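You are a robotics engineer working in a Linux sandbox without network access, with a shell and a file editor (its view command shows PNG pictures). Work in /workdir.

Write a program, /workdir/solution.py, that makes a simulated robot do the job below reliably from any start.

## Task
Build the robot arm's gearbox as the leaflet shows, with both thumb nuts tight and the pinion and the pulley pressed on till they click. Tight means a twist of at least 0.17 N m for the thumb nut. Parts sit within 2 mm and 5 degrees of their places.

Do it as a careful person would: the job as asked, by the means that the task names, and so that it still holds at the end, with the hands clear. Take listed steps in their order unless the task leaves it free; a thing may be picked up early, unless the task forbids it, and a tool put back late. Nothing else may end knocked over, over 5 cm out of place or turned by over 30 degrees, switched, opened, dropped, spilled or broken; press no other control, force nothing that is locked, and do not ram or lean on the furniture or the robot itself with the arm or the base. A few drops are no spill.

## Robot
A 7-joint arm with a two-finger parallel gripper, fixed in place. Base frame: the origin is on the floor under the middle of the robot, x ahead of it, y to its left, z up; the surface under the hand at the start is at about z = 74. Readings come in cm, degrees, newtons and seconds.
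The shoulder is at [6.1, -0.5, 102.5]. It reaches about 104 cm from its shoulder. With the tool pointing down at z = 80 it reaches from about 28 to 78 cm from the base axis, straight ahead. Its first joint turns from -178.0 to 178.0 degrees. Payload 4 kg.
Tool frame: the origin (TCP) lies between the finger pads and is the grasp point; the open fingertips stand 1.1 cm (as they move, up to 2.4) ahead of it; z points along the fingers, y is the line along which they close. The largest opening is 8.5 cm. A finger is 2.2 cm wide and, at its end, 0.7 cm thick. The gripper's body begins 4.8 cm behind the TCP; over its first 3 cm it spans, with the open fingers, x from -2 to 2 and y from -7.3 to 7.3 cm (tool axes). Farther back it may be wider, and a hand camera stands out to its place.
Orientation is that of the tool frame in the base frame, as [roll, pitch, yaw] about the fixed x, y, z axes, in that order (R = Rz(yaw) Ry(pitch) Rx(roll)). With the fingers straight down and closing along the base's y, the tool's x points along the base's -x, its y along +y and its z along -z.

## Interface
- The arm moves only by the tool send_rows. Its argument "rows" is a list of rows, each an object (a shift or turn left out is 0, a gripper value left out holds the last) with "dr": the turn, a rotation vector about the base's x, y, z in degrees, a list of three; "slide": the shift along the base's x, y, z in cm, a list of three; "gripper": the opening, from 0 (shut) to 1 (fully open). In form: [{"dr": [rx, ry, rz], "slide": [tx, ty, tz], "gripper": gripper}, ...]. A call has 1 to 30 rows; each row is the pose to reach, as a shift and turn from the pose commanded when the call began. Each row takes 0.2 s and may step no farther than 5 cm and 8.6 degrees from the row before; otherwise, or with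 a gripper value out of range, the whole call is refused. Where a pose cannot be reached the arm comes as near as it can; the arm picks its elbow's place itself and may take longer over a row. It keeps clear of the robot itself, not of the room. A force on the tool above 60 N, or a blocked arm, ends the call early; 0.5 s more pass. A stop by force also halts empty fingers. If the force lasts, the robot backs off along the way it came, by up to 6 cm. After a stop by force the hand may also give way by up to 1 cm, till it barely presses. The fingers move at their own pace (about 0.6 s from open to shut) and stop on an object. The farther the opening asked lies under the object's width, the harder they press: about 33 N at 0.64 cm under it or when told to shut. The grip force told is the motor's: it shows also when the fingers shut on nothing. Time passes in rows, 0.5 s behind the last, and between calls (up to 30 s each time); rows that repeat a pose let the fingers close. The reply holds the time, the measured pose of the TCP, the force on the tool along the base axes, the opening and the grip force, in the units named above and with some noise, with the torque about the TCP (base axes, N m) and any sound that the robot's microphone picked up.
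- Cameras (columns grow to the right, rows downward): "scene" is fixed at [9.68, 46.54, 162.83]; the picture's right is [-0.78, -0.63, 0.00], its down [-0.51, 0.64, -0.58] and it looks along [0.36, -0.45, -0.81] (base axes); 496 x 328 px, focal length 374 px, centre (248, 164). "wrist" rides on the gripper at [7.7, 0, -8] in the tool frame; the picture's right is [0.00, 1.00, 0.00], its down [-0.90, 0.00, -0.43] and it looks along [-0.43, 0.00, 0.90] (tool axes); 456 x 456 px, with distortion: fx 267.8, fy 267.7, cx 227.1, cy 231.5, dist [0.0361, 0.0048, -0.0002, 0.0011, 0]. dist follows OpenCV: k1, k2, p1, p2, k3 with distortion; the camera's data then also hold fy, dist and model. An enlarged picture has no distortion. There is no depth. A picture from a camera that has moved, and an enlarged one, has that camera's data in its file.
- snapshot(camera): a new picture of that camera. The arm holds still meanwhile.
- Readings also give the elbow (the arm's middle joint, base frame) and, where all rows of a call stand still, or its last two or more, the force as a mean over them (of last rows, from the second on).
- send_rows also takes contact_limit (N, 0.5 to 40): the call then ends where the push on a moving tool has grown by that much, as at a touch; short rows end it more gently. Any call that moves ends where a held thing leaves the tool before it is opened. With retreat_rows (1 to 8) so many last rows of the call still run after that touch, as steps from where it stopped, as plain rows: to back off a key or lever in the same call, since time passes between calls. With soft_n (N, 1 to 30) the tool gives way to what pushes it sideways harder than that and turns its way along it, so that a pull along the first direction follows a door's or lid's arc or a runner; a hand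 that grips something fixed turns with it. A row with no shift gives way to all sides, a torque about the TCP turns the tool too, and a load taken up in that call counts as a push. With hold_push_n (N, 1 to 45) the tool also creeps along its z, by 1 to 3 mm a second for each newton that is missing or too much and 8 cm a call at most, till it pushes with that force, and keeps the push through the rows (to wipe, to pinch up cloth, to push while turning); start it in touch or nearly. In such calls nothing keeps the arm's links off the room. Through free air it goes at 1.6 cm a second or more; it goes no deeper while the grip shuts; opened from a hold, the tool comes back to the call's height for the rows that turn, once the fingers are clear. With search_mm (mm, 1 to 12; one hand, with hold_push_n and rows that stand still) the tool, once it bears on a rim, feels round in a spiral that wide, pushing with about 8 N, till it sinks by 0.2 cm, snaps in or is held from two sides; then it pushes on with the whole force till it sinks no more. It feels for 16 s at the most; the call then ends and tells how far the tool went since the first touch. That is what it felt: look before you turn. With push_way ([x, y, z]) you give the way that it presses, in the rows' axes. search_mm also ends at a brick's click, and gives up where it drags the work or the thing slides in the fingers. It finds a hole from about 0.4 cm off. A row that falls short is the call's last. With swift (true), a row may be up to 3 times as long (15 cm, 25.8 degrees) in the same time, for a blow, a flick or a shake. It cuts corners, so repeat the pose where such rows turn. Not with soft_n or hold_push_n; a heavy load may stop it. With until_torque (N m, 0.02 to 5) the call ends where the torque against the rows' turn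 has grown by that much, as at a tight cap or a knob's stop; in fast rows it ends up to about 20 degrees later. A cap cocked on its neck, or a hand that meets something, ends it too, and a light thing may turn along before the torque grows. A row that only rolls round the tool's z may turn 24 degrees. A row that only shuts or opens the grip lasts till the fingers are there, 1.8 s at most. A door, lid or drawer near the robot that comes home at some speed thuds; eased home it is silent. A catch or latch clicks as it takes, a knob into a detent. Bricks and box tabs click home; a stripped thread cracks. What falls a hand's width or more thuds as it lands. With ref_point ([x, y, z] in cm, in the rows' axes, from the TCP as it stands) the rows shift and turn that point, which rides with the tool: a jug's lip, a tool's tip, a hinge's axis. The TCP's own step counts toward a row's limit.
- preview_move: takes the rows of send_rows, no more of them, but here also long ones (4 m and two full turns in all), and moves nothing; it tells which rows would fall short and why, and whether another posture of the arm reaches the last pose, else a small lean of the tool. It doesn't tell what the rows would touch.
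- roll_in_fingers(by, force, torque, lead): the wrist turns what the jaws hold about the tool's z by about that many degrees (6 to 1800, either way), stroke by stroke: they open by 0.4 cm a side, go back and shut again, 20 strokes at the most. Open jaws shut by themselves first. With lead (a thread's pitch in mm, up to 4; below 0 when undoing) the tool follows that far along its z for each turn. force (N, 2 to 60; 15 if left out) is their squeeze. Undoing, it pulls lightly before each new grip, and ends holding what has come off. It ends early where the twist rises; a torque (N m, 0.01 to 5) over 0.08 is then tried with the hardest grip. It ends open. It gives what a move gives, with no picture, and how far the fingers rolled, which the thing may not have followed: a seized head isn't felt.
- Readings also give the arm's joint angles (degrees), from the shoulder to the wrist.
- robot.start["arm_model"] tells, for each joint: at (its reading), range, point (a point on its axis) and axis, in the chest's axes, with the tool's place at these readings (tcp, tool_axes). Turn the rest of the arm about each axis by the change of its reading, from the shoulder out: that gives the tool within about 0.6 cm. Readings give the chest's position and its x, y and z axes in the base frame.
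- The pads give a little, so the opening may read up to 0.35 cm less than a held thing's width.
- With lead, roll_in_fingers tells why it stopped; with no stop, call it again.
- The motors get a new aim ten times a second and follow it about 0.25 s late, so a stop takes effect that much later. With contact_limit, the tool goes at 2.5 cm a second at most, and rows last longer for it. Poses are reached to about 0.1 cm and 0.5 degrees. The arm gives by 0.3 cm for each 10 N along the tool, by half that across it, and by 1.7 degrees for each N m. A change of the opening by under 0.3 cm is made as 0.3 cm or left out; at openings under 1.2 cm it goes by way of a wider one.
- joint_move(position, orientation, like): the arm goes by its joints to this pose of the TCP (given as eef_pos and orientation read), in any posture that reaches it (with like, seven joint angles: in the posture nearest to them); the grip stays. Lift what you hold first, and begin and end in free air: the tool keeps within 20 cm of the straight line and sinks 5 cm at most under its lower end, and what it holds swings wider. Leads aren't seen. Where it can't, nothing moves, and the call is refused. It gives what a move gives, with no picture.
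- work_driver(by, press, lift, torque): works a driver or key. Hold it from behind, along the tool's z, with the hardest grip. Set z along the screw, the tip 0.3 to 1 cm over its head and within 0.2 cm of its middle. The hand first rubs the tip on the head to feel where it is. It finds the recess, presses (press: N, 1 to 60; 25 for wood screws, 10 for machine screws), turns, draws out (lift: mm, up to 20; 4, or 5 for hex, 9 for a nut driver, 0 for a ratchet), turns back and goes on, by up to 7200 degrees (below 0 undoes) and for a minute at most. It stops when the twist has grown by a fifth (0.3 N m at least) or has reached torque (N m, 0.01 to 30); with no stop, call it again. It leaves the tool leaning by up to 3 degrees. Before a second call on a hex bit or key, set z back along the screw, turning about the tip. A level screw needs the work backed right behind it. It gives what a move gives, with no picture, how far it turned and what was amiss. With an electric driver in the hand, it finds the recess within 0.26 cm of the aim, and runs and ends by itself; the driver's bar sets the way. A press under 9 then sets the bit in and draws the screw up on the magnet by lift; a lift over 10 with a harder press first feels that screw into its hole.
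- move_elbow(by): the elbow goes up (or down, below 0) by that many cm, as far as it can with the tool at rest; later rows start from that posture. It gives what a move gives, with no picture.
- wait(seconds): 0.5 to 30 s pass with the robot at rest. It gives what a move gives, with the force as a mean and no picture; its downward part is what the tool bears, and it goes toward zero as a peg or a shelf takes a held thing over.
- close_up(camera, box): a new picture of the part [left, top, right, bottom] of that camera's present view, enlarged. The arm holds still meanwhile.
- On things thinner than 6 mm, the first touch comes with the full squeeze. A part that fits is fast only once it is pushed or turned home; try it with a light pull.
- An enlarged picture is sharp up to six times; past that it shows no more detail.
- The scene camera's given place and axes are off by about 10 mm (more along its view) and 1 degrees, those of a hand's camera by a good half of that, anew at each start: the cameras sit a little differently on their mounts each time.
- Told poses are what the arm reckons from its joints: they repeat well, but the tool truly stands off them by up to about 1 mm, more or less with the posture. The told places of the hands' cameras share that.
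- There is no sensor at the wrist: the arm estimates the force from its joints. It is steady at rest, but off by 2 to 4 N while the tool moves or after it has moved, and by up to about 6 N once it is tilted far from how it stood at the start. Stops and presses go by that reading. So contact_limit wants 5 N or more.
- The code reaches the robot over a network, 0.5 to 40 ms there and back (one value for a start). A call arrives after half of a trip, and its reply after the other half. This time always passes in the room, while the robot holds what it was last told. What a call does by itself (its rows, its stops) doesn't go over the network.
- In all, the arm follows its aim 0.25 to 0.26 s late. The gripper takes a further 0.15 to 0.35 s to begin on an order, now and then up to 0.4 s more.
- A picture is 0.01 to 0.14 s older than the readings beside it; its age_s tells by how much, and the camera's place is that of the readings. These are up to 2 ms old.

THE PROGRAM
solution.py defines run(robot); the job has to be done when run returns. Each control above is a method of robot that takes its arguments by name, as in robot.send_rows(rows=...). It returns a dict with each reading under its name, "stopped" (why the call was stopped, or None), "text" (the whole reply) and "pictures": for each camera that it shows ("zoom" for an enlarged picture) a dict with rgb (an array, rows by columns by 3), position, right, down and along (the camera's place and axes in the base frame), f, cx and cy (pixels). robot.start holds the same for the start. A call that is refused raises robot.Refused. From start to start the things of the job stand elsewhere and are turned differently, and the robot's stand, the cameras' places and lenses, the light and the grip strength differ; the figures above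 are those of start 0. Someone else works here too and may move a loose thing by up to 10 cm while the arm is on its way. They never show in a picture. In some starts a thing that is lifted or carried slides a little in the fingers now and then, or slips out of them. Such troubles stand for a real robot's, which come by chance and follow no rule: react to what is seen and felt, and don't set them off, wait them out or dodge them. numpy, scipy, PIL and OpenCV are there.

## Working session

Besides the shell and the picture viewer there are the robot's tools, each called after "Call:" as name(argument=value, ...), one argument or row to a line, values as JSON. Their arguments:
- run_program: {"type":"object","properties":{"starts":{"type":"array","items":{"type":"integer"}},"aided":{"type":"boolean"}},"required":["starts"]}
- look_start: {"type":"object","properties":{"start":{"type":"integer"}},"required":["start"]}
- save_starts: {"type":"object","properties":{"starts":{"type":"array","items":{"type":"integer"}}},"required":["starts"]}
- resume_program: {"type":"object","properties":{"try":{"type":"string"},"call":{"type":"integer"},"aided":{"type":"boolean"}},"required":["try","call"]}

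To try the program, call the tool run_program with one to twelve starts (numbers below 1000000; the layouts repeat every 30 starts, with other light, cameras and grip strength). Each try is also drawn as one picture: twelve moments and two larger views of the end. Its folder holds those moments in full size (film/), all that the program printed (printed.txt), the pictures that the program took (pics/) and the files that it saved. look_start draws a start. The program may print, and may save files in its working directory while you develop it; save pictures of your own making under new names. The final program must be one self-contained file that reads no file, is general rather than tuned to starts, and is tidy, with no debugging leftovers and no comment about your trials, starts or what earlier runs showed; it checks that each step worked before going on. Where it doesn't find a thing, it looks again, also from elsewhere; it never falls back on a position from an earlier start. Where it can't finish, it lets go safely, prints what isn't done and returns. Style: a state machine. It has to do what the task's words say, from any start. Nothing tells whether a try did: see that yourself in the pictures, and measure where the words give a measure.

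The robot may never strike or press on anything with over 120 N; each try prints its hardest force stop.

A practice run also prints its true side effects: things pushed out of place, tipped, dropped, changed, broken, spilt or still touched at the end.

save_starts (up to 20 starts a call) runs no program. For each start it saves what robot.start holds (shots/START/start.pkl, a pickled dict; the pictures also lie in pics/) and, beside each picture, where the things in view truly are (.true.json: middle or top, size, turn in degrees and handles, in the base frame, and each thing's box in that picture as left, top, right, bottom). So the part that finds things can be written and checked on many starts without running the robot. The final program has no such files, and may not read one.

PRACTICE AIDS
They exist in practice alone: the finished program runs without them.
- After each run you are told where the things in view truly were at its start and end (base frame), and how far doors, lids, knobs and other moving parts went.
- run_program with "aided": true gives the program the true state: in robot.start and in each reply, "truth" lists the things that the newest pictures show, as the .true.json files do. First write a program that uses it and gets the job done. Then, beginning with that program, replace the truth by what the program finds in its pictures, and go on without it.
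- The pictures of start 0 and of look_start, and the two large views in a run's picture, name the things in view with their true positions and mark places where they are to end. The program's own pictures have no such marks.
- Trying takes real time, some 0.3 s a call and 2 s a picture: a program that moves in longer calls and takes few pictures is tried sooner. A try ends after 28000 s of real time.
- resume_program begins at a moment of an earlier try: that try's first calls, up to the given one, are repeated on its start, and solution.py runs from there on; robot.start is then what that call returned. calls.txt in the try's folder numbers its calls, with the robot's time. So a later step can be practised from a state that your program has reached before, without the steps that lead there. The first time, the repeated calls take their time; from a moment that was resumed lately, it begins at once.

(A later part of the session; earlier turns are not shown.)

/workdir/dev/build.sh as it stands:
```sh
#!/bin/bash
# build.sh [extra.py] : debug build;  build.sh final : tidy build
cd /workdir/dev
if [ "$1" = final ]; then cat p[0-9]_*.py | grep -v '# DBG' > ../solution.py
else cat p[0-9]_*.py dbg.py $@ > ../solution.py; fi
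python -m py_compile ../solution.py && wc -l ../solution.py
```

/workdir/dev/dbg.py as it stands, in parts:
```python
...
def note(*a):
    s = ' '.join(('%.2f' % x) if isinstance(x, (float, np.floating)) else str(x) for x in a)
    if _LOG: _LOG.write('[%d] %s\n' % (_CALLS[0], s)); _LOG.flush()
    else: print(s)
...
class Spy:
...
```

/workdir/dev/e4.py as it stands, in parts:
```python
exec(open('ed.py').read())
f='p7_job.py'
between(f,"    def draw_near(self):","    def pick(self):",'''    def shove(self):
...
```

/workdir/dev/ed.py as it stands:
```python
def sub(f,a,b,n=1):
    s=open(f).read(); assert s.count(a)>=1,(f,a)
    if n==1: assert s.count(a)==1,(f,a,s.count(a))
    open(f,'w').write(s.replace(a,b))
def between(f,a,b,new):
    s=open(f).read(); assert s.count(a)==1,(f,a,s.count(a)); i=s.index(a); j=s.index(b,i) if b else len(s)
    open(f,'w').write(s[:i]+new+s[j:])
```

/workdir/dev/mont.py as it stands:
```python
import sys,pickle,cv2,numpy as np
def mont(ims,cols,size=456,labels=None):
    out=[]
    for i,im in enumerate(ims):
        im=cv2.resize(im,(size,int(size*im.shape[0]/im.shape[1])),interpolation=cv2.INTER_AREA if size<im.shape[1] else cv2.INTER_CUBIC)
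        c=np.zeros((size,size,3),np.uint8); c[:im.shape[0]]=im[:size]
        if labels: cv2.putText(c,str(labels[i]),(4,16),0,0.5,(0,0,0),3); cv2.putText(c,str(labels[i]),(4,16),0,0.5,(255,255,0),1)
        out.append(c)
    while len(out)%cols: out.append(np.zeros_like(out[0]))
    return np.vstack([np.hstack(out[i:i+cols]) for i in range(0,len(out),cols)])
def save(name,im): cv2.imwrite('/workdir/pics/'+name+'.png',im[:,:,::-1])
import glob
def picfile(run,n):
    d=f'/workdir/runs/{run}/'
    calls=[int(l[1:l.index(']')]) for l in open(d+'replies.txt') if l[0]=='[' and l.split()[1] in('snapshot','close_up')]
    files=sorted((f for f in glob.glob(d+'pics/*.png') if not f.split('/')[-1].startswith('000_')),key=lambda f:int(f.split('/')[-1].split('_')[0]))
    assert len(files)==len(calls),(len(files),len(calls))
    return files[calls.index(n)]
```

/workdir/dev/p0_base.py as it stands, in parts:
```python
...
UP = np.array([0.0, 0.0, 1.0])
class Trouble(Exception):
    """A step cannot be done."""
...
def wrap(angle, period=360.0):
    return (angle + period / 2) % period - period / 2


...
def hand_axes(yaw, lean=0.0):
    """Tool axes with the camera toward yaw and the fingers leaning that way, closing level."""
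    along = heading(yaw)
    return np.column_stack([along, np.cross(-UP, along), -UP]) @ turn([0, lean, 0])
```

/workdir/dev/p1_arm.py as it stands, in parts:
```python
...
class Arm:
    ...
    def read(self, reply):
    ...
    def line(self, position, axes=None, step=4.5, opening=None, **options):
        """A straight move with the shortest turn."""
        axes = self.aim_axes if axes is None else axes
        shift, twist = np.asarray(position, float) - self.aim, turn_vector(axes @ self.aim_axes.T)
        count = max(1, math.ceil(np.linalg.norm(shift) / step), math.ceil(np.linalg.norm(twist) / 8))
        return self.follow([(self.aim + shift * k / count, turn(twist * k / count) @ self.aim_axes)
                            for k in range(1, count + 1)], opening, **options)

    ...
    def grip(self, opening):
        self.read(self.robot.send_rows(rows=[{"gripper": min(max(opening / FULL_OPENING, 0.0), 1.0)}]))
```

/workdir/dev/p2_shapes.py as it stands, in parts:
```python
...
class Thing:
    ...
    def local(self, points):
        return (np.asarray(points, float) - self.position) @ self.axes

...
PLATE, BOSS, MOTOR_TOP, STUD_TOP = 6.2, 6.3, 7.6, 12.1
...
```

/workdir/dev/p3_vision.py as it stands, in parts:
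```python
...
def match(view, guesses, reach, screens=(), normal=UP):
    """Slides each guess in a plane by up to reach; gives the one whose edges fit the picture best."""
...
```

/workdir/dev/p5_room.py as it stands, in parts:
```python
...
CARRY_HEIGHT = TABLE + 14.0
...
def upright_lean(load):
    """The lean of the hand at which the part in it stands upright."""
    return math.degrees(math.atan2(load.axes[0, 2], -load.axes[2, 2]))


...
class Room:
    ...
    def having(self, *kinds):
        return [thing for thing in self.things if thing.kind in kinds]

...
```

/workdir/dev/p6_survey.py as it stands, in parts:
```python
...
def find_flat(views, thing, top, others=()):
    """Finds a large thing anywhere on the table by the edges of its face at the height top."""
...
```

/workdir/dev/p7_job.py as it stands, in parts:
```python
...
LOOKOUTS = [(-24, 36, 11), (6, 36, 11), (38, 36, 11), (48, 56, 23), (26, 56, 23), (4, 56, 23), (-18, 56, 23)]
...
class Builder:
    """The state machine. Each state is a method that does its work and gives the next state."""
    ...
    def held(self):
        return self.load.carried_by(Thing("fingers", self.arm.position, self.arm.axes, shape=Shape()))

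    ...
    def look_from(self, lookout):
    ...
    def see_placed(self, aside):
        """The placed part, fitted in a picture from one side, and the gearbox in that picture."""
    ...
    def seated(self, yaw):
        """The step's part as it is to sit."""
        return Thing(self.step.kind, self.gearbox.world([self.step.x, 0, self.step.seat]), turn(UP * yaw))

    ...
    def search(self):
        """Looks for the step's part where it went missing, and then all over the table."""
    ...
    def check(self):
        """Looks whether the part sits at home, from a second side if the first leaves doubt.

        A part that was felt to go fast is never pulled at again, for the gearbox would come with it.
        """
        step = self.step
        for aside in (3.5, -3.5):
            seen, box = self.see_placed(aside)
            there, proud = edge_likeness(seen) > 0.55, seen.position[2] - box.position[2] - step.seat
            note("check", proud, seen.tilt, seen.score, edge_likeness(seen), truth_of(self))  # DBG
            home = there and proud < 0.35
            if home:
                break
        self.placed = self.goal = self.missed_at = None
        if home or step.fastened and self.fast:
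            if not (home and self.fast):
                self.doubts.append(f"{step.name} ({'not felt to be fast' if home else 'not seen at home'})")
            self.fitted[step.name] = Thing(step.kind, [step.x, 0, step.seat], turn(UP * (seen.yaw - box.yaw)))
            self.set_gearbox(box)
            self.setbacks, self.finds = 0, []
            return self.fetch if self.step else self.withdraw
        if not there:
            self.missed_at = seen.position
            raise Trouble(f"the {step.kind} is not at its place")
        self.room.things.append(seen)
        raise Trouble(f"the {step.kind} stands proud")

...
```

```bash
cd /workdir/dev; cat > /tmp/e.py <<'E'
exec(open('ed.py').read())
f='p7_job.py'
sub(f,"        self.placed = self.goal = self.missed_at = None\n","        self.placed = self.missed_at = None\n")
sub(f,"            self.setbacks, self.finds = 0, []\n","            self.setbacks, self.goal, self.finds = 0, None, []\n")
E
python /tmp/e.py
cat > x6.py <<'E'

# ---- experiment: scores of absent parts; parts let go over their pegs
class Test(Builder):
    probed = set(); dropped = set()
    def fetch(self):
        if self.step.name not in self.probed:
            self.probed.add(self.step.name)
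            self.placed = self.seated(self.gearbox.yaw); note('ABSENT', self.step.name); self.see_placed(3.5); self.placed = None
            if self.step.name in ('pinion', 'pillar 1', 'bearing'):
                views = [self.look_from(lookout) for lookout in LOOKOUTS[:3]]
                box = find_flat(views, self.gearbox, PLATE, self.room.having("leaflet"))
                note('GEARBOX', self.gearbox.local(box.position), wrap(box.yaw - self.gearbox.yaw), box.score)
        return Builder.fetch(self)
    def insert(self):
        arm, step, goal = self.arm, self.step, self.goal
        if not hasattr(self, 'rng'): self.rng = np.random.default_rng(int(abs(self.robot.start['eef_pos'][0]) * 100) + SEED)
        if step.name in self.dropped: return Builder.insert(self)
        self.dropped.add(step.name)
        if self.rng.random() > SHARE: return Builder.insert(self)
        yaw, lean = arm.yaw + wrap(goal.yaw - self.held().yaw), upright_lean(self.load)
        axes = hand_axes(yaw, lean if abs(lean) > 1.5 else 0.0)
        over = self.rng.uniform(0.1, 2.0)
        for height in (CARRY_HEIGHT - goal.position[2], step.entry - step.seat + over):
            arm.line(goal.position + height * UP - axes @ self.load.position, axes, step=1.0, contact_limit=12)
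        arm.grip(self.width + 0.8); self.robot.wait(seconds=1.5)
        note('DROPPED', step.name, over)
        raise Trouble('sabotage')
def run(robot):
    try: Test(Spy(robot)).run()
    except Exception: note(traceback.format_exc()); print('CRASH')
SEED = 0; SHARE = 0.6
E
./build.sh x6.py
```

```text
2188 ../solution.py
```

Call:
run_program(
  starts=[39,44,32,37],
  aided=true,
)

```text
start 39: the program ran to its end; ended at 748 s after 405 calls; force stops 0; side effects: none; picture: runs/028_start39/film.png
truly, at the start (base frame, cm): gearbox frame middle [52.5, 13.0, 80.0], turned -90.0 degrees; steel axle middle [49.2, -6.2, 77.3], turned -94.0 degrees; steel axle middle [48.9, -10.6, 77.3], turned -94.0 degrees; steel axle middle [48.6, -15.0, 77.3], turned -94.0 degrees; double gear middle [51.3, 32.5, 75.1], turned 86.0 degrees; double gear middle [39.3, 11.2, 75.1], turned 119.0 degrees; output gear middle [63.4, 46.2, 76.0], turned -144.0 degrees; short spacer middle [37.3, -9.5, 74.6], turned 145.0 degrees; short spacer middle [44.7, 4.8, 74.6], turned 74.0 degrees; long spacer middle [60.6, -0.2, 75.2], turned 166.0 degrees; pillar middle [66.1, -1.1, 75.8], turned 20.0 degrees; pillar middle [73.4, 6.8, 75.8], turned -1.0 degrees; gearbox bridge middle [64.2, 14.5, 74.5], turned -92.0 degrees; ball bearing middle [66.5, 39.0, 74.5], turned -4.0 degrees; motor pinion middle [47.8, 41.3, 74.7], turned -39.0 degrees; thumb nut middle [77.9, -11.8, 74.7], turned 168.0 degrees
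truly, at the end (base frame, cm): gearbox frame middle [52.5, 13.0, 80.0], turned -90.0 degrees; steel axle middle [52.5, 11.8, 81.9], turned 54.0 degrees; steel axle middle [52.5, 8.4, 81.9], turned 15.0 degrees; double gear middle [39.9, 15.0, 75.1], turned 60.0 degrees; double gear middle [52.4, 15.8, 85.4], turned -177.0 degrees; output gear middle [63.4, 46.2, 76.0], turned -144.0 degrees; short spacer middle [37.3, -9.5, 74.6], turned 145.0 degrees; short spacer middle [44.7, 4.8, 74.6], turned 74.0 degrees; long spacer middle [60.6, -0.2, 75.2], turned 166.0 degrees; pillar middle [66.1, -1.1, 75.8], turned 20.0 degrees; pillar middle [73.4, 6.8, 75.8], turned -1.0 degrees; gearbox bridge middle [64.2, 14.5, 74.5], turned -92.0 degrees; ball bearing middle [66.5, 39.0, 74.5], turned -4.0 degrees; motor pinion middle [52.5, 18.6, 81.0], turned 16.0 degrees; thumb nut middle [77.9, -11.8, 74.7], turned 168.0 degrees; thumb nut middle [60.1, 34.3, 74.7], turned 3.0 degrees
axle 2: sabotage
gear on axle 1: sabotage
gear on axle 1: the double gear is nowhere to be seen
gear on axle 1: the gearbox was not where it had been
gear on axle 1: the double gear met something on its way down
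gear on axle 1: the double gear met something on its way down
gear on axle 1: the double gear met something on its way down
gear on axle 1: the double gear met something on its way down
gear on axle 1: the double gear met something on its way down
gear on axle 1: the double gear met something on its way down
gear on axle 1: the double gear met something on its way down
gear on axle 1: the double gear met something on its way down
Not done: gear on axle 1, spacer on axle 2, spacer on axle 3, gear on axle 2, spacer on axle 1, output gear, pillar 1, pillar 2, bridge, thumb nut 1, thumb nut 2, bearing, pulley

start 44: the program ran to its end; ended at 2110 s after 905 calls; force stops 0; side effects: none; picture: runs/028_start44/film.png
truly, at the start (base frame, cm): gearbox frame middle [47.7, 15.2, 80.0], turned 126.0 degrees; steel axle middle [63.0, 3.1, 77.3], turned -91.0 degrees; steel axle middle [62.9, -1.3, 77.3], turned -91.0 degrees; steel axle middle [62.9, -5.7, 77.3], turned -91.0 degrees; double gear middle [67.1, 54.5, 75.1], turned -107.0 degrees; double gear middle [59.4, 48.1, 75.1], turned -175.0 degrees; output gear middle [38.5, 33.3, 76.0], turned 157.0 degrees; short spacer middle [59.9, 15.2, 74.6], turned -20.0 degrees; short spacer middle [72.5, -5.2, 74.6], turned -18.0 degrees; long spacer middle [36.8, -4.6, 75.2], turned 76.0 degrees; pillar middle [43.6, -2.5, 75.8], turned 46.0 degrees; pillar middle [69.5, 2.4, 75.8], turned -154.0 degrees; gearbox bridge middle [65.7, 19.6, 74.5], turned -90.0 degrees; ball bearing middle [67.0, 36.2, 74.5], turned 151.0 degrees; motor pinion middle [60.1, 29.7, 74.7], turned 157.0 degrees; thumb nut middle [70.7, -8.9, 74.7], turned -92.0 degrees
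truly, at the end (base frame, cm): gearbox frame middle [47.7, 15.2, 80.0], turned 126.0 degrees; steel axle middle [49.0, 13.4, 81.9], turned 165.0 degrees; steel axle middle [47.0, 16.1, 81.9], turned -136.0 degrees; double gear middle [47.0, 16.1, 82.6], turned 155.0 degrees; double gear middle [49.0, 13.4, 81.4], turned 92.0 degrees; output gear middle [45.0, 18.9, 84.7], turned 54.0 degrees; gearbox bridge middle [47.7, 15.2, 84.4], turned 126.0 degrees; ball bearing middle [45.0, 18.9, 84.9], turned 69.0 degrees; motor pinion middle [51.0, 10.6, 81.0], turned 98.0 degrees; thumb nut middle [42.3, 22.6, 85.6], turned -138.0 degrees; thumb nut middle [53.1, 7.7, 85.6], turned 69.0 degrees; belt pulley middle [45.0, 18.9, 86.3], turned 82.0 degrees; axle rack middle [62.9, -1.3, 74.9], turned -91.0 degrees
pinion: sabotage
axle 2: sabotage
axle 2: the axle is nowhere to be seen
axle 2: the axle does not go home
axle 3: the fingers could not get round the axle
spacer on axle 2: sabotage
spacer on axle 3: sabotage
spacer on axle 1: sabotage
output gear: sabotage
pillar 1: sabotage
pillar 2: sabotage
thumb nut 2: sabotage
bearing: sabotage
The gearbox is built.

start 32: the program ran to its end; ended at 1259 s after 605 calls; force stops 0; side effects: none; picture: runs/028_start32/film.png
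truly, at the start (base frame, cm): gearbox frame middle [43.4, 35.0, 80.0], turned 172.0 degrees; steel axle middle [48.4, 15.4, 77.3], turned -79.0 degrees; steel axle middle [49.3, 11.1, 77.3], turned -79.0 degrees; steel axle middle [50.2, 6.8, 77.3], turned -79.0 degrees; double gear middle [73.1, 38.4, 75.1], turned 7.0 degrees; double gear middle [51.9, 54.3, 75.1], turned -137.0 degrees; output gear middle [45.9, 24.0, 76.0], turned 59.0 degrees; short spacer middle [37.0, 24.9, 74.6], turned 87.0 degrees; short spacer middle [72.3, 10.4, 74.6], turned 114.0 degrees; long spacer middle [30.7, 11.3, 75.2], turned 55.0 degrees; pillar middle [63.3, 20.7, 75.8], turned -13.0 degrees; pillar middle [59.6, 27.5, 75.8], turned 85.0 degrees; gearbox bridge middle [65.3, 35.8, 74.5], turned -89.0 degrees; ball bearing middle [41.2, 49.6, 74.5], turned -25.0 degrees; motor pinion middle [55.9, 63.3, 74.7], turned 25.0 degrees; thumb nut middle [63.3, 4.8, 74.7], turned -57.0 degrees
truly, at the end (base frame, cm): gearbox frame middle [43.4, 35.0, 80.0], turned 172.0 degrees; steel axle middle [45.5, 34.7, 81.9], turned -153.0 degrees; steel axle middle [42.2, 35.1, 81.9], turned -147.0 degrees; double gear middle [42.2, 35.1, 82.6], turned -8.0 degrees; double gear middle [45.6, 34.7, 81.4], turned 171.0 degrees; output gear middle [38.8, 35.6, 84.7], turned 23.0 degrees; pillar middle [34.2, 36.2, 82.0], turned -57.0 degrees; pillar middle [52.5, 33.8, 82.0], turned 35.0 degrees; gearbox bridge middle [43.4, 35.0, 84.4], turned 172.0 degrees; ball bearing middle [38.8, 35.6, 84.9], turned -108.0 degrees; motor pinion middle [48.9, 34.2, 81.0], turned 174.0 degrees; thumb nut middle [34.2, 36.2, 85.6], turned -67.0 degrees; thumb nut middle [52.5, 33.8, 85.6], turned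 34.0 degrees; belt pulley middle [38.8, 35.6, 86.3], turned -88.0 degrees; axle rack middle [49.3, 11.1, 74.9], turned -79.0 degrees
pinion: sabotage
axle 1: sabotage
gear on axle 1: sabotage
spacer on axle 3: sabotage
spacer on axle 1: sabotage
output gear: sabotage
pillar 1: sabotage
pillar 2: sabotage
thumb nut 2: sabotage
bearing: stopped in row 8: the held thing left the tool; the commanded pose is now the measured one
bearing: stopped in row 4: the held thing left the tool; the commanded pose is now the measured one
bearing: sabotage
pulley: sabotage
The gearbox is built.

start 37: the program ran to its end; ended at 1313 s after 615 calls; force stops 0; side effects: none; picture: runs/028_start37/film.png
truly, at the start (base frame, cm): gearbox frame middle [52.5, 8.0, 80.0], turned -90.0 degrees; steel axle middle [48.2, -9.6, 77.3], turned -96.0 degrees; steel axle middle [47.8, -14.0, 77.3], turned -96.0 degrees; steel axle middle [47.3, -18.4, 77.3], turned -96.0 degrees; double gear middle [34.5, 25.5, 75.1], turned -73.0 degrees; double gear middle [57.9, 25.9, 75.1], turned -134.0 degrees; output gear middle [64.0, 39.6, 76.0], turned -95.0 degrees; short spacer middle [62.1, -13.6, 74.6], turned 163.0 degrees; short spacer middle [60.2, -2.1, 74.6], turned -99.0 degrees; long spacer middle [73.2, -12.7, 75.2], turned -115.0 degrees; pillar middle [61.1, 8.8, 75.8], turned 135.0 degrees; pillar middle [37.6, 8.7, 75.8], turned -6.0 degrees; gearbox bridge middle [69.2, 3.2, 74.5], turned -85.0 degrees; ball bearing middle [68.5, 26.2, 74.5], turned -50.0 degrees; motor pinion middle [44.0, 21.0, 74.7], turned -83.0 degrees; thumb nut middle [57.5, -12.3, 74.7], turned 12.0 degrees
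truly, at the end (base frame, cm): gearbox frame middle [52.6, 8.0, 80.0], turned -90.0 degrees; steel axle middle [52.6, 10.2, 81.9], turned 46.0 degrees; steel axle middle [52.6, 6.8, 81.9], turned 56.0 degrees; double gear middle [52.6, 6.8, 82.6], turned -11.0 degrees; double gear middle [52.6, 10.2, 81.4], turned -61.0 degrees; output gear middle [52.6, 3.4, 84.7], turned 28.0 degrees; pillar middle [52.6, 17.2, 82.0], turned -170.0 degrees; gearbox bridge middle [52.6, 8.0, 84.4], turned -90.0 degrees; ball bearing middle [52.6, 3.4, 84.9], turned -16.0 degrees; motor pinion middle [52.6, 13.6, 81.0], turned -121.0 degrees; thumb nut middle [52.6, -1.2, 85.6], turned -75.0 degrees; thumb nut middle [52.5, 17.2, 85.6], turned 121.0 degrees; belt pulley middle [52.6, 3.4, 86.3], turned 50.0 degrees; axle rack middle [47.8, -14.0, 74.9], turned -96.0 degrees
pinion: sabotage
gear on axle 1: stopped in row 3: the held thing left the tool; the commanded pose is now the measured one
gear on axle 1: sabotage
gear on axle 2: sabotage
output gear: the fingers missed the output gear
output gear: stopped in row 9: the held thing left the tool; the commanded pose is now the measured one
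output gear: sabotage
pillar 1: sabotage
pillar 2: sabotage
bridge: sabotage
pulley: sabotage
The gearbox is built.
```

```bash
cd /workdir/runs; grep -h -A3 ABSENT 028*/log.txt | grep 'ABSENT\|loose' | paste - - | awk '{printf "%s%s:%s/%s/%s ", $3,$4,$(NF-2),$(NF-1),$NF}' | sed 's/\[[0-9]*\]//g'; echo; grep -h 'GEARBOX' 028*/log.txt | cut -c1-80; grep -h 'DROPPED\|\] inspect' 028*/log.txt | cut -c1-75 | paste - - | cut -c1-120; grep -v 'ELBOW\|^\[[0-9]*\]       ' 028_start39/log.txt | awk '/DROPPED gear/{f=1} f' | grep 'TROUBLE\|exam\|inspect\|fits\|box\|peg' | cut -c1-200 | head -24
```

```text
pinion:0.32/0.34/-1.08 axle1:0.20/0.17/0.20 axle2:0.27/0.27/0.27 axle3:0.22/0.22/0.22 gearon:0.25/0.28/-1.01 spaceron:0.26/0.26/-0.26 spaceron:0.21/0.25/-1.28 gearon:0.31/0.30/-0.82 spaceron:0.41/0.41/-0.87 outputgear:0.27/0.26/-1.07 pillar1:0.24/0.19/0.24 pillar2:0.16/0.16/0.16 bridge:0.24/0.22/0.24 thumbnut:0.19/0.20/-0.38 thumbnut:0.17/0.24/-0.29 bearing:0.24/0.26/0.24 pulley:0.39/0.41/-0.93 pinion:0.27/0.28/-1.12 axle1:0.18/0.13/0.18 axle2:0.17/0.10/0.17 axle3:0.16/0.17/0.16 gearon:0.14/0.17/-1.06 spaceron:0.17/0.19/-0.44 spaceron:0.17/0.17/-1.19 gearon:0.14/0.21/-1.00 spaceron:0.32/0.32/-0.86 outputgear:0.15/0.16/-1.10 pillar1:0.19/0.20/0.19 pillar2:0.18/0.18/0.18 bridge:0.29/0.23/0.29 thumbnut:0.12/0.15/-0.36 thumbnut:0.14/0.13/-0.33 bearing:0.25/0.27/0.25 pulley:0.42/0.49/-0.79 pinion:0.30/0.23/-1.13 axle1:0.20/0.20/0.20 axle2:0.22/0.22/0.22 axle3:0.17/0.17/0.17 gearon:0.17/0.19/-1.04 pinion:0.41/0.40/-0.87 axle1:0.29/0.29/0.29 axle2:0.24/0.16/0.24 axle3:0.22/0.18/0.22 gearon:0.27/0.25/-1.02 spaceron:0.28/0.26/-0.43 spaceron:0.23/0.28/-1.12 gearon:0.33/0.33/-0.87 spaceron:0.33/0.34/-1.11 outputgear:0.27/0.30/-0.91 pillar1:0.25/0.25/0.25 pillar2:0.20/0.20/0.20 bridge:0.30/0.30/0.30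 thumbnut:0.19/0.22/-0.20 thumbnut:0.22/0.23/-0.08 bearing:0.30/0.32/0.30 pulley:0.42/0.48/-1.32 
[70] GEARBOX [ 0.01 -0.06 -0.04] 0.01 0.61
[353] GEARBOX [-6.89 -0.13 -0.04] 1.00 0.21
[489] GEARBOX [ 2.17 -1.09 -0.04] 179.14 0.28
[77] GEARBOX [-0.07  0.03 -0.  ] 0.02 0.61
[429] GEARBOX [-0.08 -0.01 -0.  ] -179.93 0.26
[567] GEARBOX [-0.76  0.39 -0.  ] 0.12 0.27
[74] GEARBOX [-0.04  0.06 -0.02] -0.03 0.62
[73] GEARBOX [ 0.04 -0.07 -0.02] 0.14 0.62
[721] GEARBOX [ 0.07 -0.04 -0.02] -179.89 0.28
[858] GEARBOX [ 0.85 -0.05 -0.02] -179.87 0.34
[99] DROPPED pinion 1.90	[102] inspect [-0.    0.01 -0.12] 0.33 T [([52.3, 36.1, 80.9], 180, [-8.7, 
[154] DROPPED axle 1 0.58	[157] inspect [ 0.04 -0.01 -0.02] 0.91 T [([45.6, 34.7, 81.9], 0, [-2.2, 0.
[219] DROPPED gear on axle 1 1.60	[221] inspect [0.02 0.03 0.03] 0.83 T [([73.1, 38.4, 75.1], 0), ([45.5, 34.
[261] DROPPED spacer on axle 3 1.45	[263] inspect [-0.01  0.   -0.03] 0.99 T [([38.8, 35.6, 81.5], 0, [4.6, 0.0
[319] DROPPED spacer on axle 1 0.36	[322] inspect [0.02 0.03 0.06] 1.01 T [([42.2, 35.2, 80.9], 0, [1.2, -0.0, 
[341] DROPPED output gear 1.35	[343] inspect [ 0.07 -0.04  0.04] 0.88 T [([38.9, 35.6, 84.7], 0, [4.5, 0.0
[368] DROPPED pillar 1 1.63	[370] inspect [-0.02  0.02 -0.09] 0.90 T [([63.3, 20.7, 75.8], 0), ([52.5, 
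[389] DROPPED pillar 2 0.42	[391] inspect [-0.04 -0.04 -0.02] 0.81 T [([34.3, 36.2, 82.0], 0, [9.2, 0.0
[462] DROPPED thumb nut 2 1.76	[464] inspect [0.04 0.01 0.62] 0.76 T [([34.3, 36.2, 86.2], 0, [9.2, 0.0, 1
[558] DROPPED bearing 0.83	[561] inspect [-0.01  0.01 -0.02] 1.01 T [([38.8, 35.6, 84.9], 180, [4.6, -
[594] DROPPED pulley 1.08	[596] inspect [-0.02  0.01  0.18] 0.96 T []
[92] DROPPED pinion 1.24	[95] inspect [0.01 0.01 0.12] 0.96 T [([52.5, 13.6, 81.1], 0, [-5.5, -0.0, 
[205] DROPPED gear on axle 1 1.33	[207] inspect [ 0.   -0.   -0.02] 0.91 T [([34.5, 25.5, 75.1], 0), ([52.5, 
[269] DROPPED gear on axle 2 1.32	[271] inspect [-0.03 -0.01  0.08] 0.84 T [([52.5, 6.8, 82.6], 0, [1.2, -0.1
[416] DROPPED output gear 0.74	[419] inspect [-0.05  0.    0.03] 0.96 T [([52.5, 3.4, 84.7], 0, [4.7, -0.1
[444] DROPPED pillar 1 0.85	[446] inspect [ 0.06  0.01 -0.05] 1.03 T [([52.5, 17.2, 82.0], 0, [-9.2, -0
[466] DROPPED pillar 2 1.06	[468] inspect [ 0.05 -0.05 -0.06] 0.94 T [([52.5, 17.2, 82.0], 0, [-9.1, -0
[489] DROPPED bridge 1.89	[492] inspect [-0.03  0.09  0.01] 1.03 T [([52.5, 8.0, 84.4], 0, [0.0, -0.1
[604] DROPPED pulley 1.56	[606] inspect [ 0.01 -0.05  0.2 ] 1.07 T [([52.6, 3.4, 86.4], 0, [4.6, -0.0
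[137] DROPPED axle 2 0.38	[140] inspect [-0.02  0.01 -0.04] 0.77 T [([52.5, 15.2, 81.9], 0, [-2.1, -0
[180] DROPPED gear on axle 1 1.05	[182] inspect [-0.02  0.06  0.05] 0.26 T [([51.3, 32.5, 75.1], 0), ([52.6, 
[88] DROPPED pinion 1.06	[91] inspect [-0.02 -0.02  0.15] 0.98 T [([50.9, 10.6, 81.1], 0, [-5.5, 0.1
[137] DROPPED axle 2 1.95	[140] inspect [-0.02 -0.04 -0.11] 0.30 T [([49.0, 13.4, 81.9], 0, [-2.2, 0.
[607] DROPPED spacer on axle 2 0.63	[610] inspect [-0.02 -0.03 -0.03] 0.99 T [([47.0, 16.1, 80.9], 0, [1.2, 0.1
[629] DROPPED spacer on axle 3 0.32	[632] inspect [ 0.01 -0.01 -0.06] 1.09 T [([45.0, 18.9, 81.5], 0, [4.6, 0.1
[686] DROPPED spacer on axle 1 0.27	[689] inspect [ 0.01 -0.01  0.03] 1.03 T [([47.0, 16.2, 80.9], 0, [1.3, 0.0
[708] DROPPED output gear 0.35	[711] inspect [ 0.06 -0.03  0.01] 1.01 T [([45.0, 18.9, 84.7], 0, [4.7, 0.1
[736] DROPPED pillar 1 1.89	[738] inspect [-0.    0.07 -0.01] 0.88 T [([53.0, 7.8, 82.0], 0, [-9.0, 0.0
[757] DROPPED pillar 2 0.86	[759] inspect [-0.01  0.04 -0.08] 0.98 T [([53.0, 7.8, 82.0], 0, [-9.0, 0.0
[831] DROPPED thumb nut 2 1.71	[833] inspect [-0.01 -0.03  0.65] 0.84 T [([42.4, 22.7, 86.2], 0, [9.3, 0.1
[873] DROPPED bearing 1.86	[875] inspect [-0.01  0.02 -0.04] 1.02 T [([45.0, 18.9, 84.9], 0, [4.7, 0.1
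[180] TROUBLE sabotage None T [([51.3, 32.5, 75.1], 0), ([52.6, 15.8, 85.4], 33, [-2.7, 0.1, 11.4])]
[180] -- inspect gear on axle 1
[182] box [-0.01 -0.02 -0.  ] -0.08 0.41
[182] fits [(0.05, 0.11), (0.3, 0.11)]
[182] inspect [-0.02  0.06  0.05] 0.26 T [([51.3, 32.5, 75.1], 0), ([52.6, 15.8, 85.4], 33, [-2.7, 0.1, 11.4])]
[191] exam [52.45 15.63 84.6 ] 159.99 0.42 T [([51.3, 32.5, 75.1], 0), ([52.6, 15.8, 85.4], 33, [-2.7, 0.1, 11.4])]
[199] exam [55.04 13.74 80.47] 92.48 0.27 T [([51.3, 32.5, 75.1], 0), ([52.6, 15.8, 85.4], 33, [-2.7, 0.1, 11.4])]
[206] exam [52.3  16.99 85.02] 62.15 0.31 T [([51.3, 32.5, 75.1], 0), ([52.6, 15.8, 85.4], 33, [-2.7, 0.1, 11.4])]
[220] exam [50.06  8.51 78.36] 94.68 -0.00 T [([51.3, 32.5, 75.1], 0), ([52.6, 15.8, 85.4], 33, [-2.7, 0.1, 11.4])]
[227] exam [63.38 19.67 75.14] 118.05 -0.24 T [([51.3, 32.5, 75.1], 0), ([52.6, 15.8, 85.4], 33, [-2.7, 0.1, 11.4])]
[234] exam [62.16  9.34 78.15] 89.82 -0.30 T [([51.3, 32.5, 75.1], 0), ([52.6, 15.8, 85.4], 33, [-2.7, 0.1, 11.4])]
[241] exam [63.31 19.51 75.14] 118.99 -0.29 T [([51.3, 32.5, 75.1], 0), ([52.6, 15.8, 85.4], 33, [-2.7, 0.1, 11.4])]
[248] exam [61.76  9.82 76.61] 90.23 -0.27 T [([51.3, 32.5, 75.1], 0), ([52.6, 15.8, 85.4], 33, [-2.7, 0.1, 11.4])]
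[255] exam [47.62 -9.72 76.95] 90.19 -0.18 T [([51.3, 32.5, 75.1], 0), ([52.6, 15.8, 85.4], 33, [-2.7, 0.1, 11.4])]
[273] exam [57.31 11.29 77.77] 101.65 0.05 T [([51.3, 32.5, 75.1], 0), ([52.6, 15.8, 85.4], 33, [-2.7, 0.1, 11.4])]
[331] exam [ 46.14 -10.49  78.37] 89.91 -0.19 T [([51.3, 32.5, 75.1], 0), ([52.6, 15.8, 85.4], 33, [-2.7, 0.1, 11.4])]
[331] TROUBLE the double gear is nowhere to be seen None T [([51.3, 32.5, 75.1], 0), ([52.6, 15.8, 85.4], 33, [-2.7, 0.1, 11.4])]
[343] box [-0.42  0.26  0.  ] 0.02 0.17
[343] -- find_gearbox gear on axle 1
[349] TROUBLE the gearbox was not where it had been None T [([34.8, 22.4, 107.5], 11), ([52.6, 15.8, 85.4], 33, [-2.7, 0.0, 11.4])]
[352] box [-0.38  0.18  0.  ] -0.05 0.17
[352] peg [0.01 0.01 0.  ] 0.27
[354] TROUBLE the double gear met something on its way down stopped in row 3: the force on the tool changed by as much as was asked; the commanded pose now lies on the row's line, as far along as the 
[358] box [-0.05 -0.25 -0.  ] -0.06 0.26
```

```bash
cd /workdir/runs; grep -v 'ELBOW\|^\[[0-9]*\]       ' 028_start44/log.txt | awk '/DROPPED axle 2/{f=1} /fetch gear on axle 1/{f=0} f' | grep 'TROUBLE\|exam\|inspect\|fits\|shove\|insert \[' | cut -c1-190 | awk 'NR<9 || /TROUBLE|shove|insert/ || $NF>0' | head -44
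```

```text
[137] TROUBLE sabotage None T [([49.0, 13.4, 81.9], 0, [-2.2, 0.0, 7.9]), ([44.8, 16.9, 80.7], 91, [3.1, 1.4, 6.7]), ([62.9, -5.7, 77.3], 0)]
[138] -- inspect axle 2
[140] fits [(-0.11, 0.18), (1.47, 0.19)]
[140] inspect [-0.02 -0.04 -0.11] 0.30 T [([49.0, 13.4, 81.9], 0, [-2.2, 0.0, 7.9]), ([44.8, 16.9, 80.7], 91, [3.1, 1.4, 6.7]), ([62.9, -5.7, 77.3], 0)]
[149] exam [44.05 17.37 80.64] 89.33 0.42 T [([49.0, 13.4, 81.9], 0, [-2.2, 0.0, 7.9]), ([44.8, 16.9, 80.7], 91, [3.1, 1.4, 6.7]), ([62.9, -5.7, 77.3], 0)]
[156] exam [51.44 16.21 77.61] 89.75 0.39 T [([49.0, 13.4, 81.9], 0, [-2.2, 0.0, 7.9]), ([44.8, 16.9, 80.7], 91, [3.1, 1.4, 6.7]), ([62.9, -5.7, 77.3], 0)]
[162] exam [46.29 24.11 76.95] 56.14 0.32 T [([49.0, 13.4, 81.9], 0, [-2.2, 0.0, 7.9]), ([44.8, 16.9, 80.7], 91, [3.1, 1.4, 6.7]), ([62.9, -5.7, 77.3], 0)]
[173] exam [54.09  6.38 77.66] 75.29 0.46 T [([49.0, 13.4, 81.9], 0, [-2.2, 0.0, 7.9]), ([44.8, 16.9, 80.7], 91, [3.1, 1.4, 6.7]), ([62.9, -5.7, 77.3], 0)]
[180] exam [63.47 14.01 74.4 ] 89.95 0.33 T [([49.0, 13.4, 81.9], 0, [-2.2, 0.0, 7.9]), ([44.8, 16.9, 80.7], 91, [3.1, 1.4, 6.7]), ([62.9, -5.7, 77.3], 0)]
[187] exam [63.75 12.17 75.09] 88.44 0.32 T [([49.0, 13.4, 81.9], 0, [-2.2, 0.0, 7.9]), ([44.8, 16.9, 80.7], 91, [3.1, 1.4, 6.7]), ([62.9, -5.7, 77.3], 0)]
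[194] exam [63.79 25.49 74.9 ] 89.90 0.39 T [([49.0, 13.4, 81.9], 0, [-2.2, 0.0, 7.9]), ([44.8, 16.9, 80.7], 91, [3.1, 1.4, 6.7]), ([62.9, -5.7, 77.3], 0)]
[203] exam [65.11  1.81 74.63] 89.99 0.48 T [([49.0, 13.4, 81.9], 0, [-2.2, 0.0, 7.9]), ([44.8, 16.9, 80.7], 91, [3.1, 1.4, 6.7]), ([62.9, -5.7, 77.3], 0)]
[210] exam [65.44 29.5  74.25] 70.20 0.29 T [([49.0, 13.4, 81.9], 0, [-2.2, 0.0, 7.9]), ([44.8, 16.9, 80.7], 91, [3.1, 1.4, 6.7]), ([62.9, -5.7, 77.3], 0)]
[227] exam [52.17 67.03 76.91] 0.29 0.49 T [([49.0, 13.4, 81.9], 0, [-2.2, 0.0, 7.9]), ([44.8, 16.9, 80.7], 91, [3.1, 1.4, 6.7]), ([62.9, -5.7, 77.3], 0)]
[249] exam [ 43.73 -74.11  76.91] 0.19 0.23 T [([49.0, 13.4, 81.9], 0, [-2.2, 0.0, 7.9]), ([44.8, 16.9, 80.7], 91, [3.1, 1.4, 6.7]), ([62.9, -5.7, 77.3], 0)]
[258] exam [ 79.09 -44.94  74.11] 88.52 0.45 T [([49.0, 13.4, 81.9], 0, [-2.2, 0.0, 7.9]), ([44.8, 16.9, 80.7], 91, [3.1, 1.4, 6.7]), ([62.9, -5.7, 77.3], 0)]
[273] exam [17.54 29.56 74.37] 89.90 0.32 T [([49.0, 13.4, 81.9], 0, [-2.2, 0.0, 7.9]), ([44.8, 16.9, 80.7], 91, [3.1, 1.4, 6.7]), ([62.9, -5.7, 77.3], 0)]
[296] exam [81.82  4.43 76.9 ] 0.00 0.00 T [([49.0, 13.4, 81.9], 0, [-2.2, 0.0, 7.9]), ([44.8, 16.9, 80.7], 91, [3.1, 1.4, 6.7]), ([62.9, -5.7, 77.3], 0)]
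[305] exam [65.01 -2.08 77.28] 0.42 0.40 T [([49.0, 13.4, 81.9], 0, [-2.2, 0.0, 7.9]), ([44.8, 16.9, 80.7], 91, [3.1, 1.4, 6.7]), ([62.9, -5.7, 77.3], 0)]
[305] TROUBLE the axle is nowhere to be seen None T [([49.0, 13.4, 81.9], 0, [-2.2, 0.0, 7.9]), ([44.8, 16.9, 80.7], 91, [3.1, 1.4, 6.7]), ([62.9, -5.7, 77.3], 0)]
[320] insert [0.09 0.05 2.08] [-1.1  1.   0.8] True
[322] insert [0.66 0.32 1.29] [-1.2 -0.5  1.3] True
[324] insert [0.8  0.74 1.25] [-0.4  0.2  1.7] True
[325] insert [0.83 0.73 1.23] [1.3 2.  0.2] True
[326] insert [0.83 0.75 1.22] [ 3.   1.9 -0.2] True
[327] TROUBLE the axle does not go home stopped in row 4: the force on the tool changed by as much as was asked; the commanded pose now lies on the row's line, as far along as the tool got T
[335] insert [0.45 0.27 1.77] [-1.2  0.8 -0.2] True
[340] fits [(-0.03, 0.66), (0.94, 0.32)]
[342] fits [(-0.05, 0.14), (0.99, 0.16)]
[357] exam [52.1  66.96 76.87] 0.76 0.51 T [([49.0, 13.4, 81.9], 0, [-2.2, 0.0, 7.9]), ([44.9, 17.9, 80.7], 90, [3.9, 0.8, 6.7]), ([47.0, 16.2, 81.9], 0, [1.3, 0.0, 7.9])]
[380] exam [ 46.12 -71.84  76.89] 0.12 0.23 T [([49.0, 13.4, 81.9], 0, [-2.2, 0.0, 7.9]), ([44.9, 17.9, 80.7], 90, [3.9, 0.8, 6.7]), ([47.0, 16.2, 81.9], 0, [1.3, 0.0, 7.9])]
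[389] exam [ 79.33 -44.88  74.85] 84.85 0.55 T [([49.0, 13.4, 81.9], 0, [-2.2, 0.0, 7.9]), ([44.9, 17.9, 80.7], 90, [3.9, 0.8, 6.7]), ([47.0, 16.2, 81.9], 0, [1.3, 0.0, 7.9])]
[404] exam [17.81 29.7  74.35] 89.72 0.43 T [([49.0, 13.4, 81.9], 0, [-2.2, 0.0, 7.9]), ([44.9, 17.9, 80.7], 90, [3.9, 0.8, 6.7]), ([47.0, 16.2, 81.9], 0, [1.3, 0.0, 7.9])]
[425] exam [79.78  1.79 74.55] 82.23 0.02 T [([49.0, 13.4, 81.9], 0, [-2.2, 0.0, 7.9]), ([44.9, 17.9, 80.7], 90, [3.9, 0.8, 6.7]), ([47.0, 16.2, 81.9], 0, [1.3, 0.0, 7.9])]
[432] exam [65.5  29.51 74.03] 75.42 0.37 T [([49.0, 13.4, 81.9], 0, [-2.2, 0.0, 7.9]), ([44.9, 17.9, 80.7], 90, [3.9, 0.8, 6.7]), ([47.0, 16.2, 81.9], 0, [1.3, 0.0, 7.9])]
[439] exam [63.53 23.36 74.42] 89.97 0.36 T [([49.0, 13.4, 81.9], 0, [-2.2, 0.0, 7.9]), ([44.9, 17.9, 80.7], 90, [3.9, 0.8, 6.7]), ([47.0, 16.2, 81.9], 0, [1.3, 0.0, 7.9])]
[446] exam [63.75 15.64 75.31] 88.03 0.22 T [([49.0, 13.4, 81.9], 0, [-2.2, 0.0, 7.9]), ([44.9, 17.9, 80.7], 90, [3.9, 0.8, 6.7]), ([47.0, 16.2, 81.9], 0, [1.3, 0.0, 7.9])]
[453] exam [67.77 13.71 77.88] 0.12 0.30 T [([49.0, 13.4, 81.9], 0, [-2.2, 0.0, 7.9]), ([44.9, 17.9, 80.7], 90, [3.9, 0.8, 6.7]), ([47.0, 16.2, 81.9], 0, [1.3, 0.0, 7.9])]
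[460] exam [65.13 -4.61 74.81] 89.92 0.47 T [([49.0, 13.4, 81.9], 0, [-2.2, 0.0, 7.9]), ([44.9, 17.9, 80.7], 90, [3.9, 0.8, 6.7]), ([47.0, 16.2, 81.9], 0, [1.3, 0.0, 7.9])]
[467] exam [65.12  1.98 74.54] 89.73 0.41 T [([49.0, 13.4, 81.9], 0, [-2.2, 0.0, 7.9]), ([44.9, 17.9, 80.7], 90, [3.9, 0.8, 6.7]), ([47.0, 16.2, 81.9], 0, [1.3, 0.0, 7.9])]
[474] exam [54.12  6.42 77.46] 79.09 0.44 T [([49.0, 13.4, 81.9], 0, [-2.2, 0.0, 7.9]), ([44.9, 17.9, 80.7], 90, [3.9, 0.8, 6.7]), ([47.0, 16.2, 81.9], 0, [1.3, 0.0, 7.9])]
[481] exam [52.08 15.33 77.53] 88.89 0.40 T [([49.0, 13.4, 81.9], 0, [-2.2, 0.0, 7.9]), ([44.9, 17.9, 80.7], 90, [3.9, 0.8, 6.7]), ([47.0, 16.2, 81.9], 0, [1.3, 0.0, 7.9])]
[488] exam [45.01 17.92 80.64] 89.92 0.59 T [([49.0, 13.4, 81.9], 0, [-2.2, 0.0, 7.9]), ([44.9, 17.9, 80.7], 90, [3.9, 0.8, 6.7]), ([47.0, 16.2, 81.9], 0, [1.3, 0.0, 7.9])]
[494] exam [45.04 18.   80.48] 89.76 0.69 T [([49.0, 13.4, 81.9], 0, [-2.2, 0.0, 7.9]), ([44.9, 17.9, 80.7], 90, [3.9, 0.8, 6.7]), ([47.0, 16.2, 81.9], 0, [1.3, 0.0, 7.9])]
```

```bash
cd /workdir/runs; ls 028_start44 | grep -c exam; ls 028_start44/pics | awk -F_ '{print $1}' | uniq | sed -n '40,60p' | tr '\n' ' '; cat ../dev/tl.py; cat ../dev/sk.py; python - <<'E'
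import cv2,numpy as np
fs=['028_start44/s149_exam.jpg','028_start44/s488_exam.jpg','028_start44/s494_exam.jpg','028_start44/s156_exam.jpg','028_start39/s191_exam.jpg','028_start39/s206_exam.jpg']
ims=[cv2.resize(cv2.imread(f),(456,456)) for f in fs]
cv2.imwrite('../pics/a.png',np.vstack([np.hstack(ims[:3]),np.hstack(ims[3:])]))
E
```

```text
33
075 076 077 080 082 085 087 091 096 100 101 109 119 121 125 129 133 134 144 146 149 import sys,glob,pickle,time,json; sys.path.insert(0,'/workdir/dev')
from mont import mont,save,picfile
OFFLINE=True
for _f in sorted(glob.glob('/workdir/dev/p[0-9]_*.py'))+['/workdir/dev/dbg.py']: exec(compile(open(_f).read(),_f,'exec'))
np.set_printoptions(precision=3,suppress=True,linewidth=200)
def draw(view,things,screens=(),g=0.75,up=1):
    im=np.clip(255*(view.rgb/255.)**g,0,255).astype(np.uint8).copy()
    if up!=1: im=cv2.resize(im,None,fx=up,fy=up,interpolation=cv2.INTER_CUBIC)
    for t in things:
        if t is None: continue
        for u in (view.project(t.edges(view.eye,screens)[0])+.5)*up-.5:
            if abs(u).max()<3000: cv2.circle(im,(int(round(u[0])),int(round(u[1]))),1 if up==1 else 0,(255,0,255),-1)
    return im
def loadpic(run,n):
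    f=picfile(run,n)
    p=json.load(open(f[:-4]+'.json')); p['rgb']=cv2.imread(f)[:,:,::-1].copy(); return p
import sys,glob,cv2
from mont import *
run=sys.argv[1]; size=int(sys.argv[2]); ims=[];lab=[]
for n in sys.argv[3:]:
    f=sorted(glob.glob(f'/workdir/runs/{run}/s{int(n):03d}_*.jpg')) if n[0]!='r' else []
    f=f or [picfile(run,int(n.lstrip('r')))]
    for x in f: ims.append(cv2.imread(x)[:,:,::-1]); lab.append(x.split('/')[-1][:-4] if x[-3:]=='jpg' else n)
save('a',mont(ims,min(len(ims),max(1,1500//size)),size,lab))
```

View /workdir/pics/a.png

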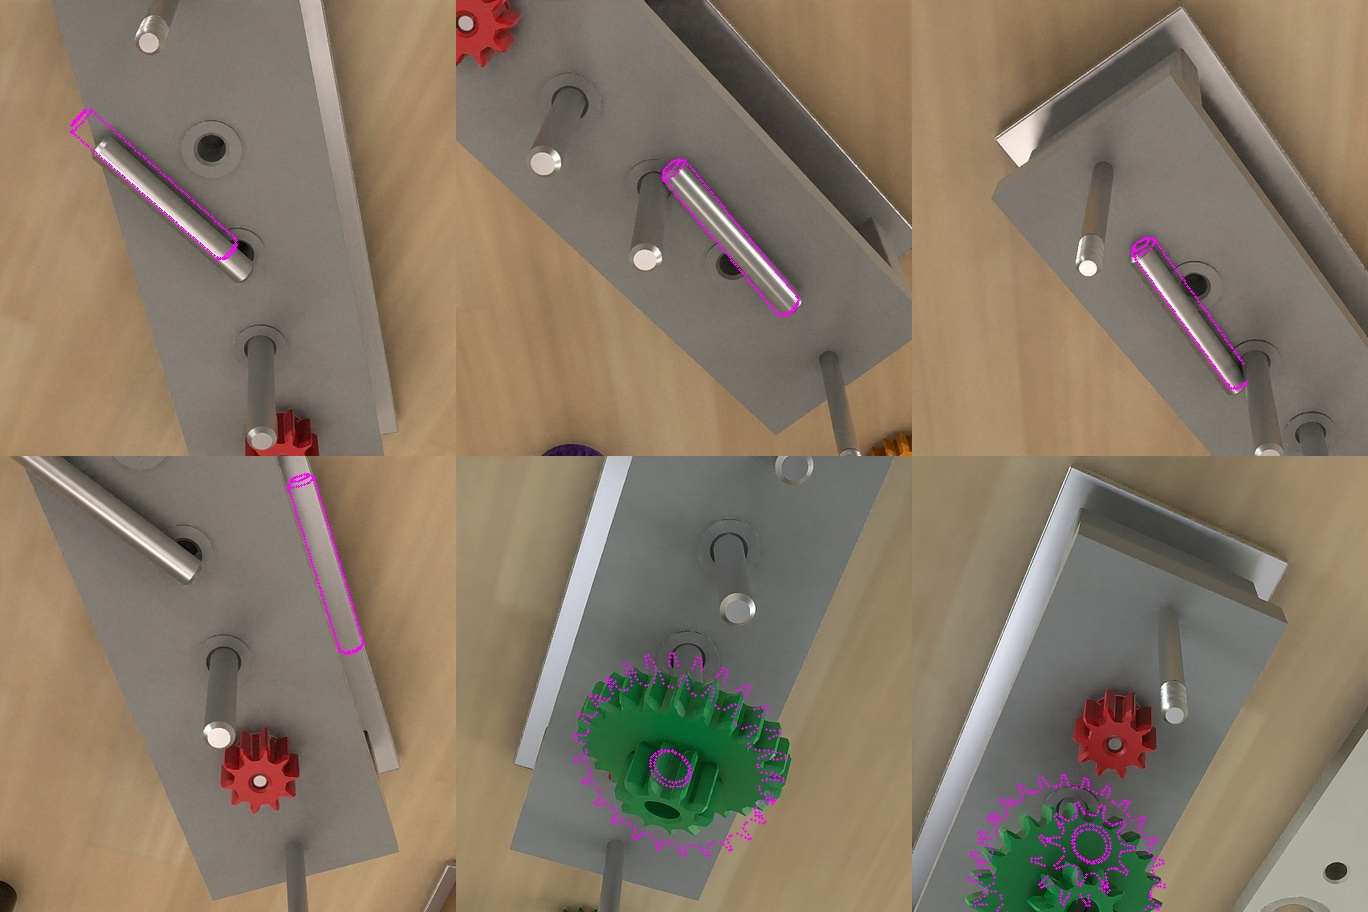

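```bash
cd /workdir/runs; df -h /workdir | tail -1; python - <<'E'
import glob,re
n=0
for f in sorted(glob.glob('01[5-9]_*/log.txt')+glob.glob('02*_*/log.txt')):
    L=open(f).read().split('\n'); st=None
    if any('sabotage' in l for l in L) and not f.startswith('028'): continue
    n+=1
    for i,l in enumerate(L):
        m=re.match(r'\[\d+\] -- (\w+) (.*)',l)
        if m: st=m.groups()
        if 'TROUBLE' in l and 'left the tool' in l:
            row=re.search(r'row (\d+)',l).group(1)
            nxt=[x for x in L[i+1:i+60] if ' T [' in x]
            t=(nxt[0] if nxt else l).split(' T ')[-1]
            loc=re.findall(r'(\d+), (\[-?[\d.]+, -?[\d.]+, -?[\d.]+\])\)',t)
            loc=[(a,b) for a,b in loc if not (a=='0' and abs(eval(b)[1])<0.3)]
            print(f[:11].strip('/l'),st[0],st[1],'r'+row,loc if loc else '')
print(n)
E
```

```text
/dev/vda        252G  4.7G   77G   6% /
015_start2 aim bearing r11 [('25', '[6.4, -5.7, 1.2]')]
015_start2 aim bearing r10 
015_start6 set_down pinion r10 
018_start9 aim bridge r1 [('0', '[-1.5, 11.6, 0.5]')]
018_start9 set_down thumb nut 2 r1 
018_start9 aim bearing r5 
025_start2 aim axle 2 r9 [('90', '[-5.9, 5.7, 0.4]')]
026_start2 aim thumb nut 2 r4 
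026_start6 aim gear on axle 1 r6 
026_start6 aim pillar 1 r16 
026_start6 aim pillar 1 r8 
027_start30 aim pulley r8 
027_start31 aim bearing r16 
027_start39 insert axle 3 r5 [('92', '[6.1, -1.9, 6.6]')]
027_start39 pick axle 3 r1 [('92', '[6.1, -1.9, 6.6]')]
027_start44 aim thumb nut 2 r9 [('0', '[-7.5, 0.5, 11.6]')]
027_start44 aim thumb nut 2 r1 [('98', '[-5.8, 9.7, 2.4]')]
027_start45 pick bridge r3 
027_start45 aim bridge r15 [('10', '[0.2, -6.1, 0.9]')]
027_start45 pick bearing r3 
027_start46 aim gear on axle 2 r6 
027_start46 aim spacer on axle 1 r9 
027_start49 pick thumb nut 2 r3 
028_start32 aim bearing r8 [('90', '[3.5, -10.6, 1.8]')]
028_start32 aim bearing r4 
028_start37 aim gear on axle 1 r3 
028_start37 aim output gear r9 
56
```

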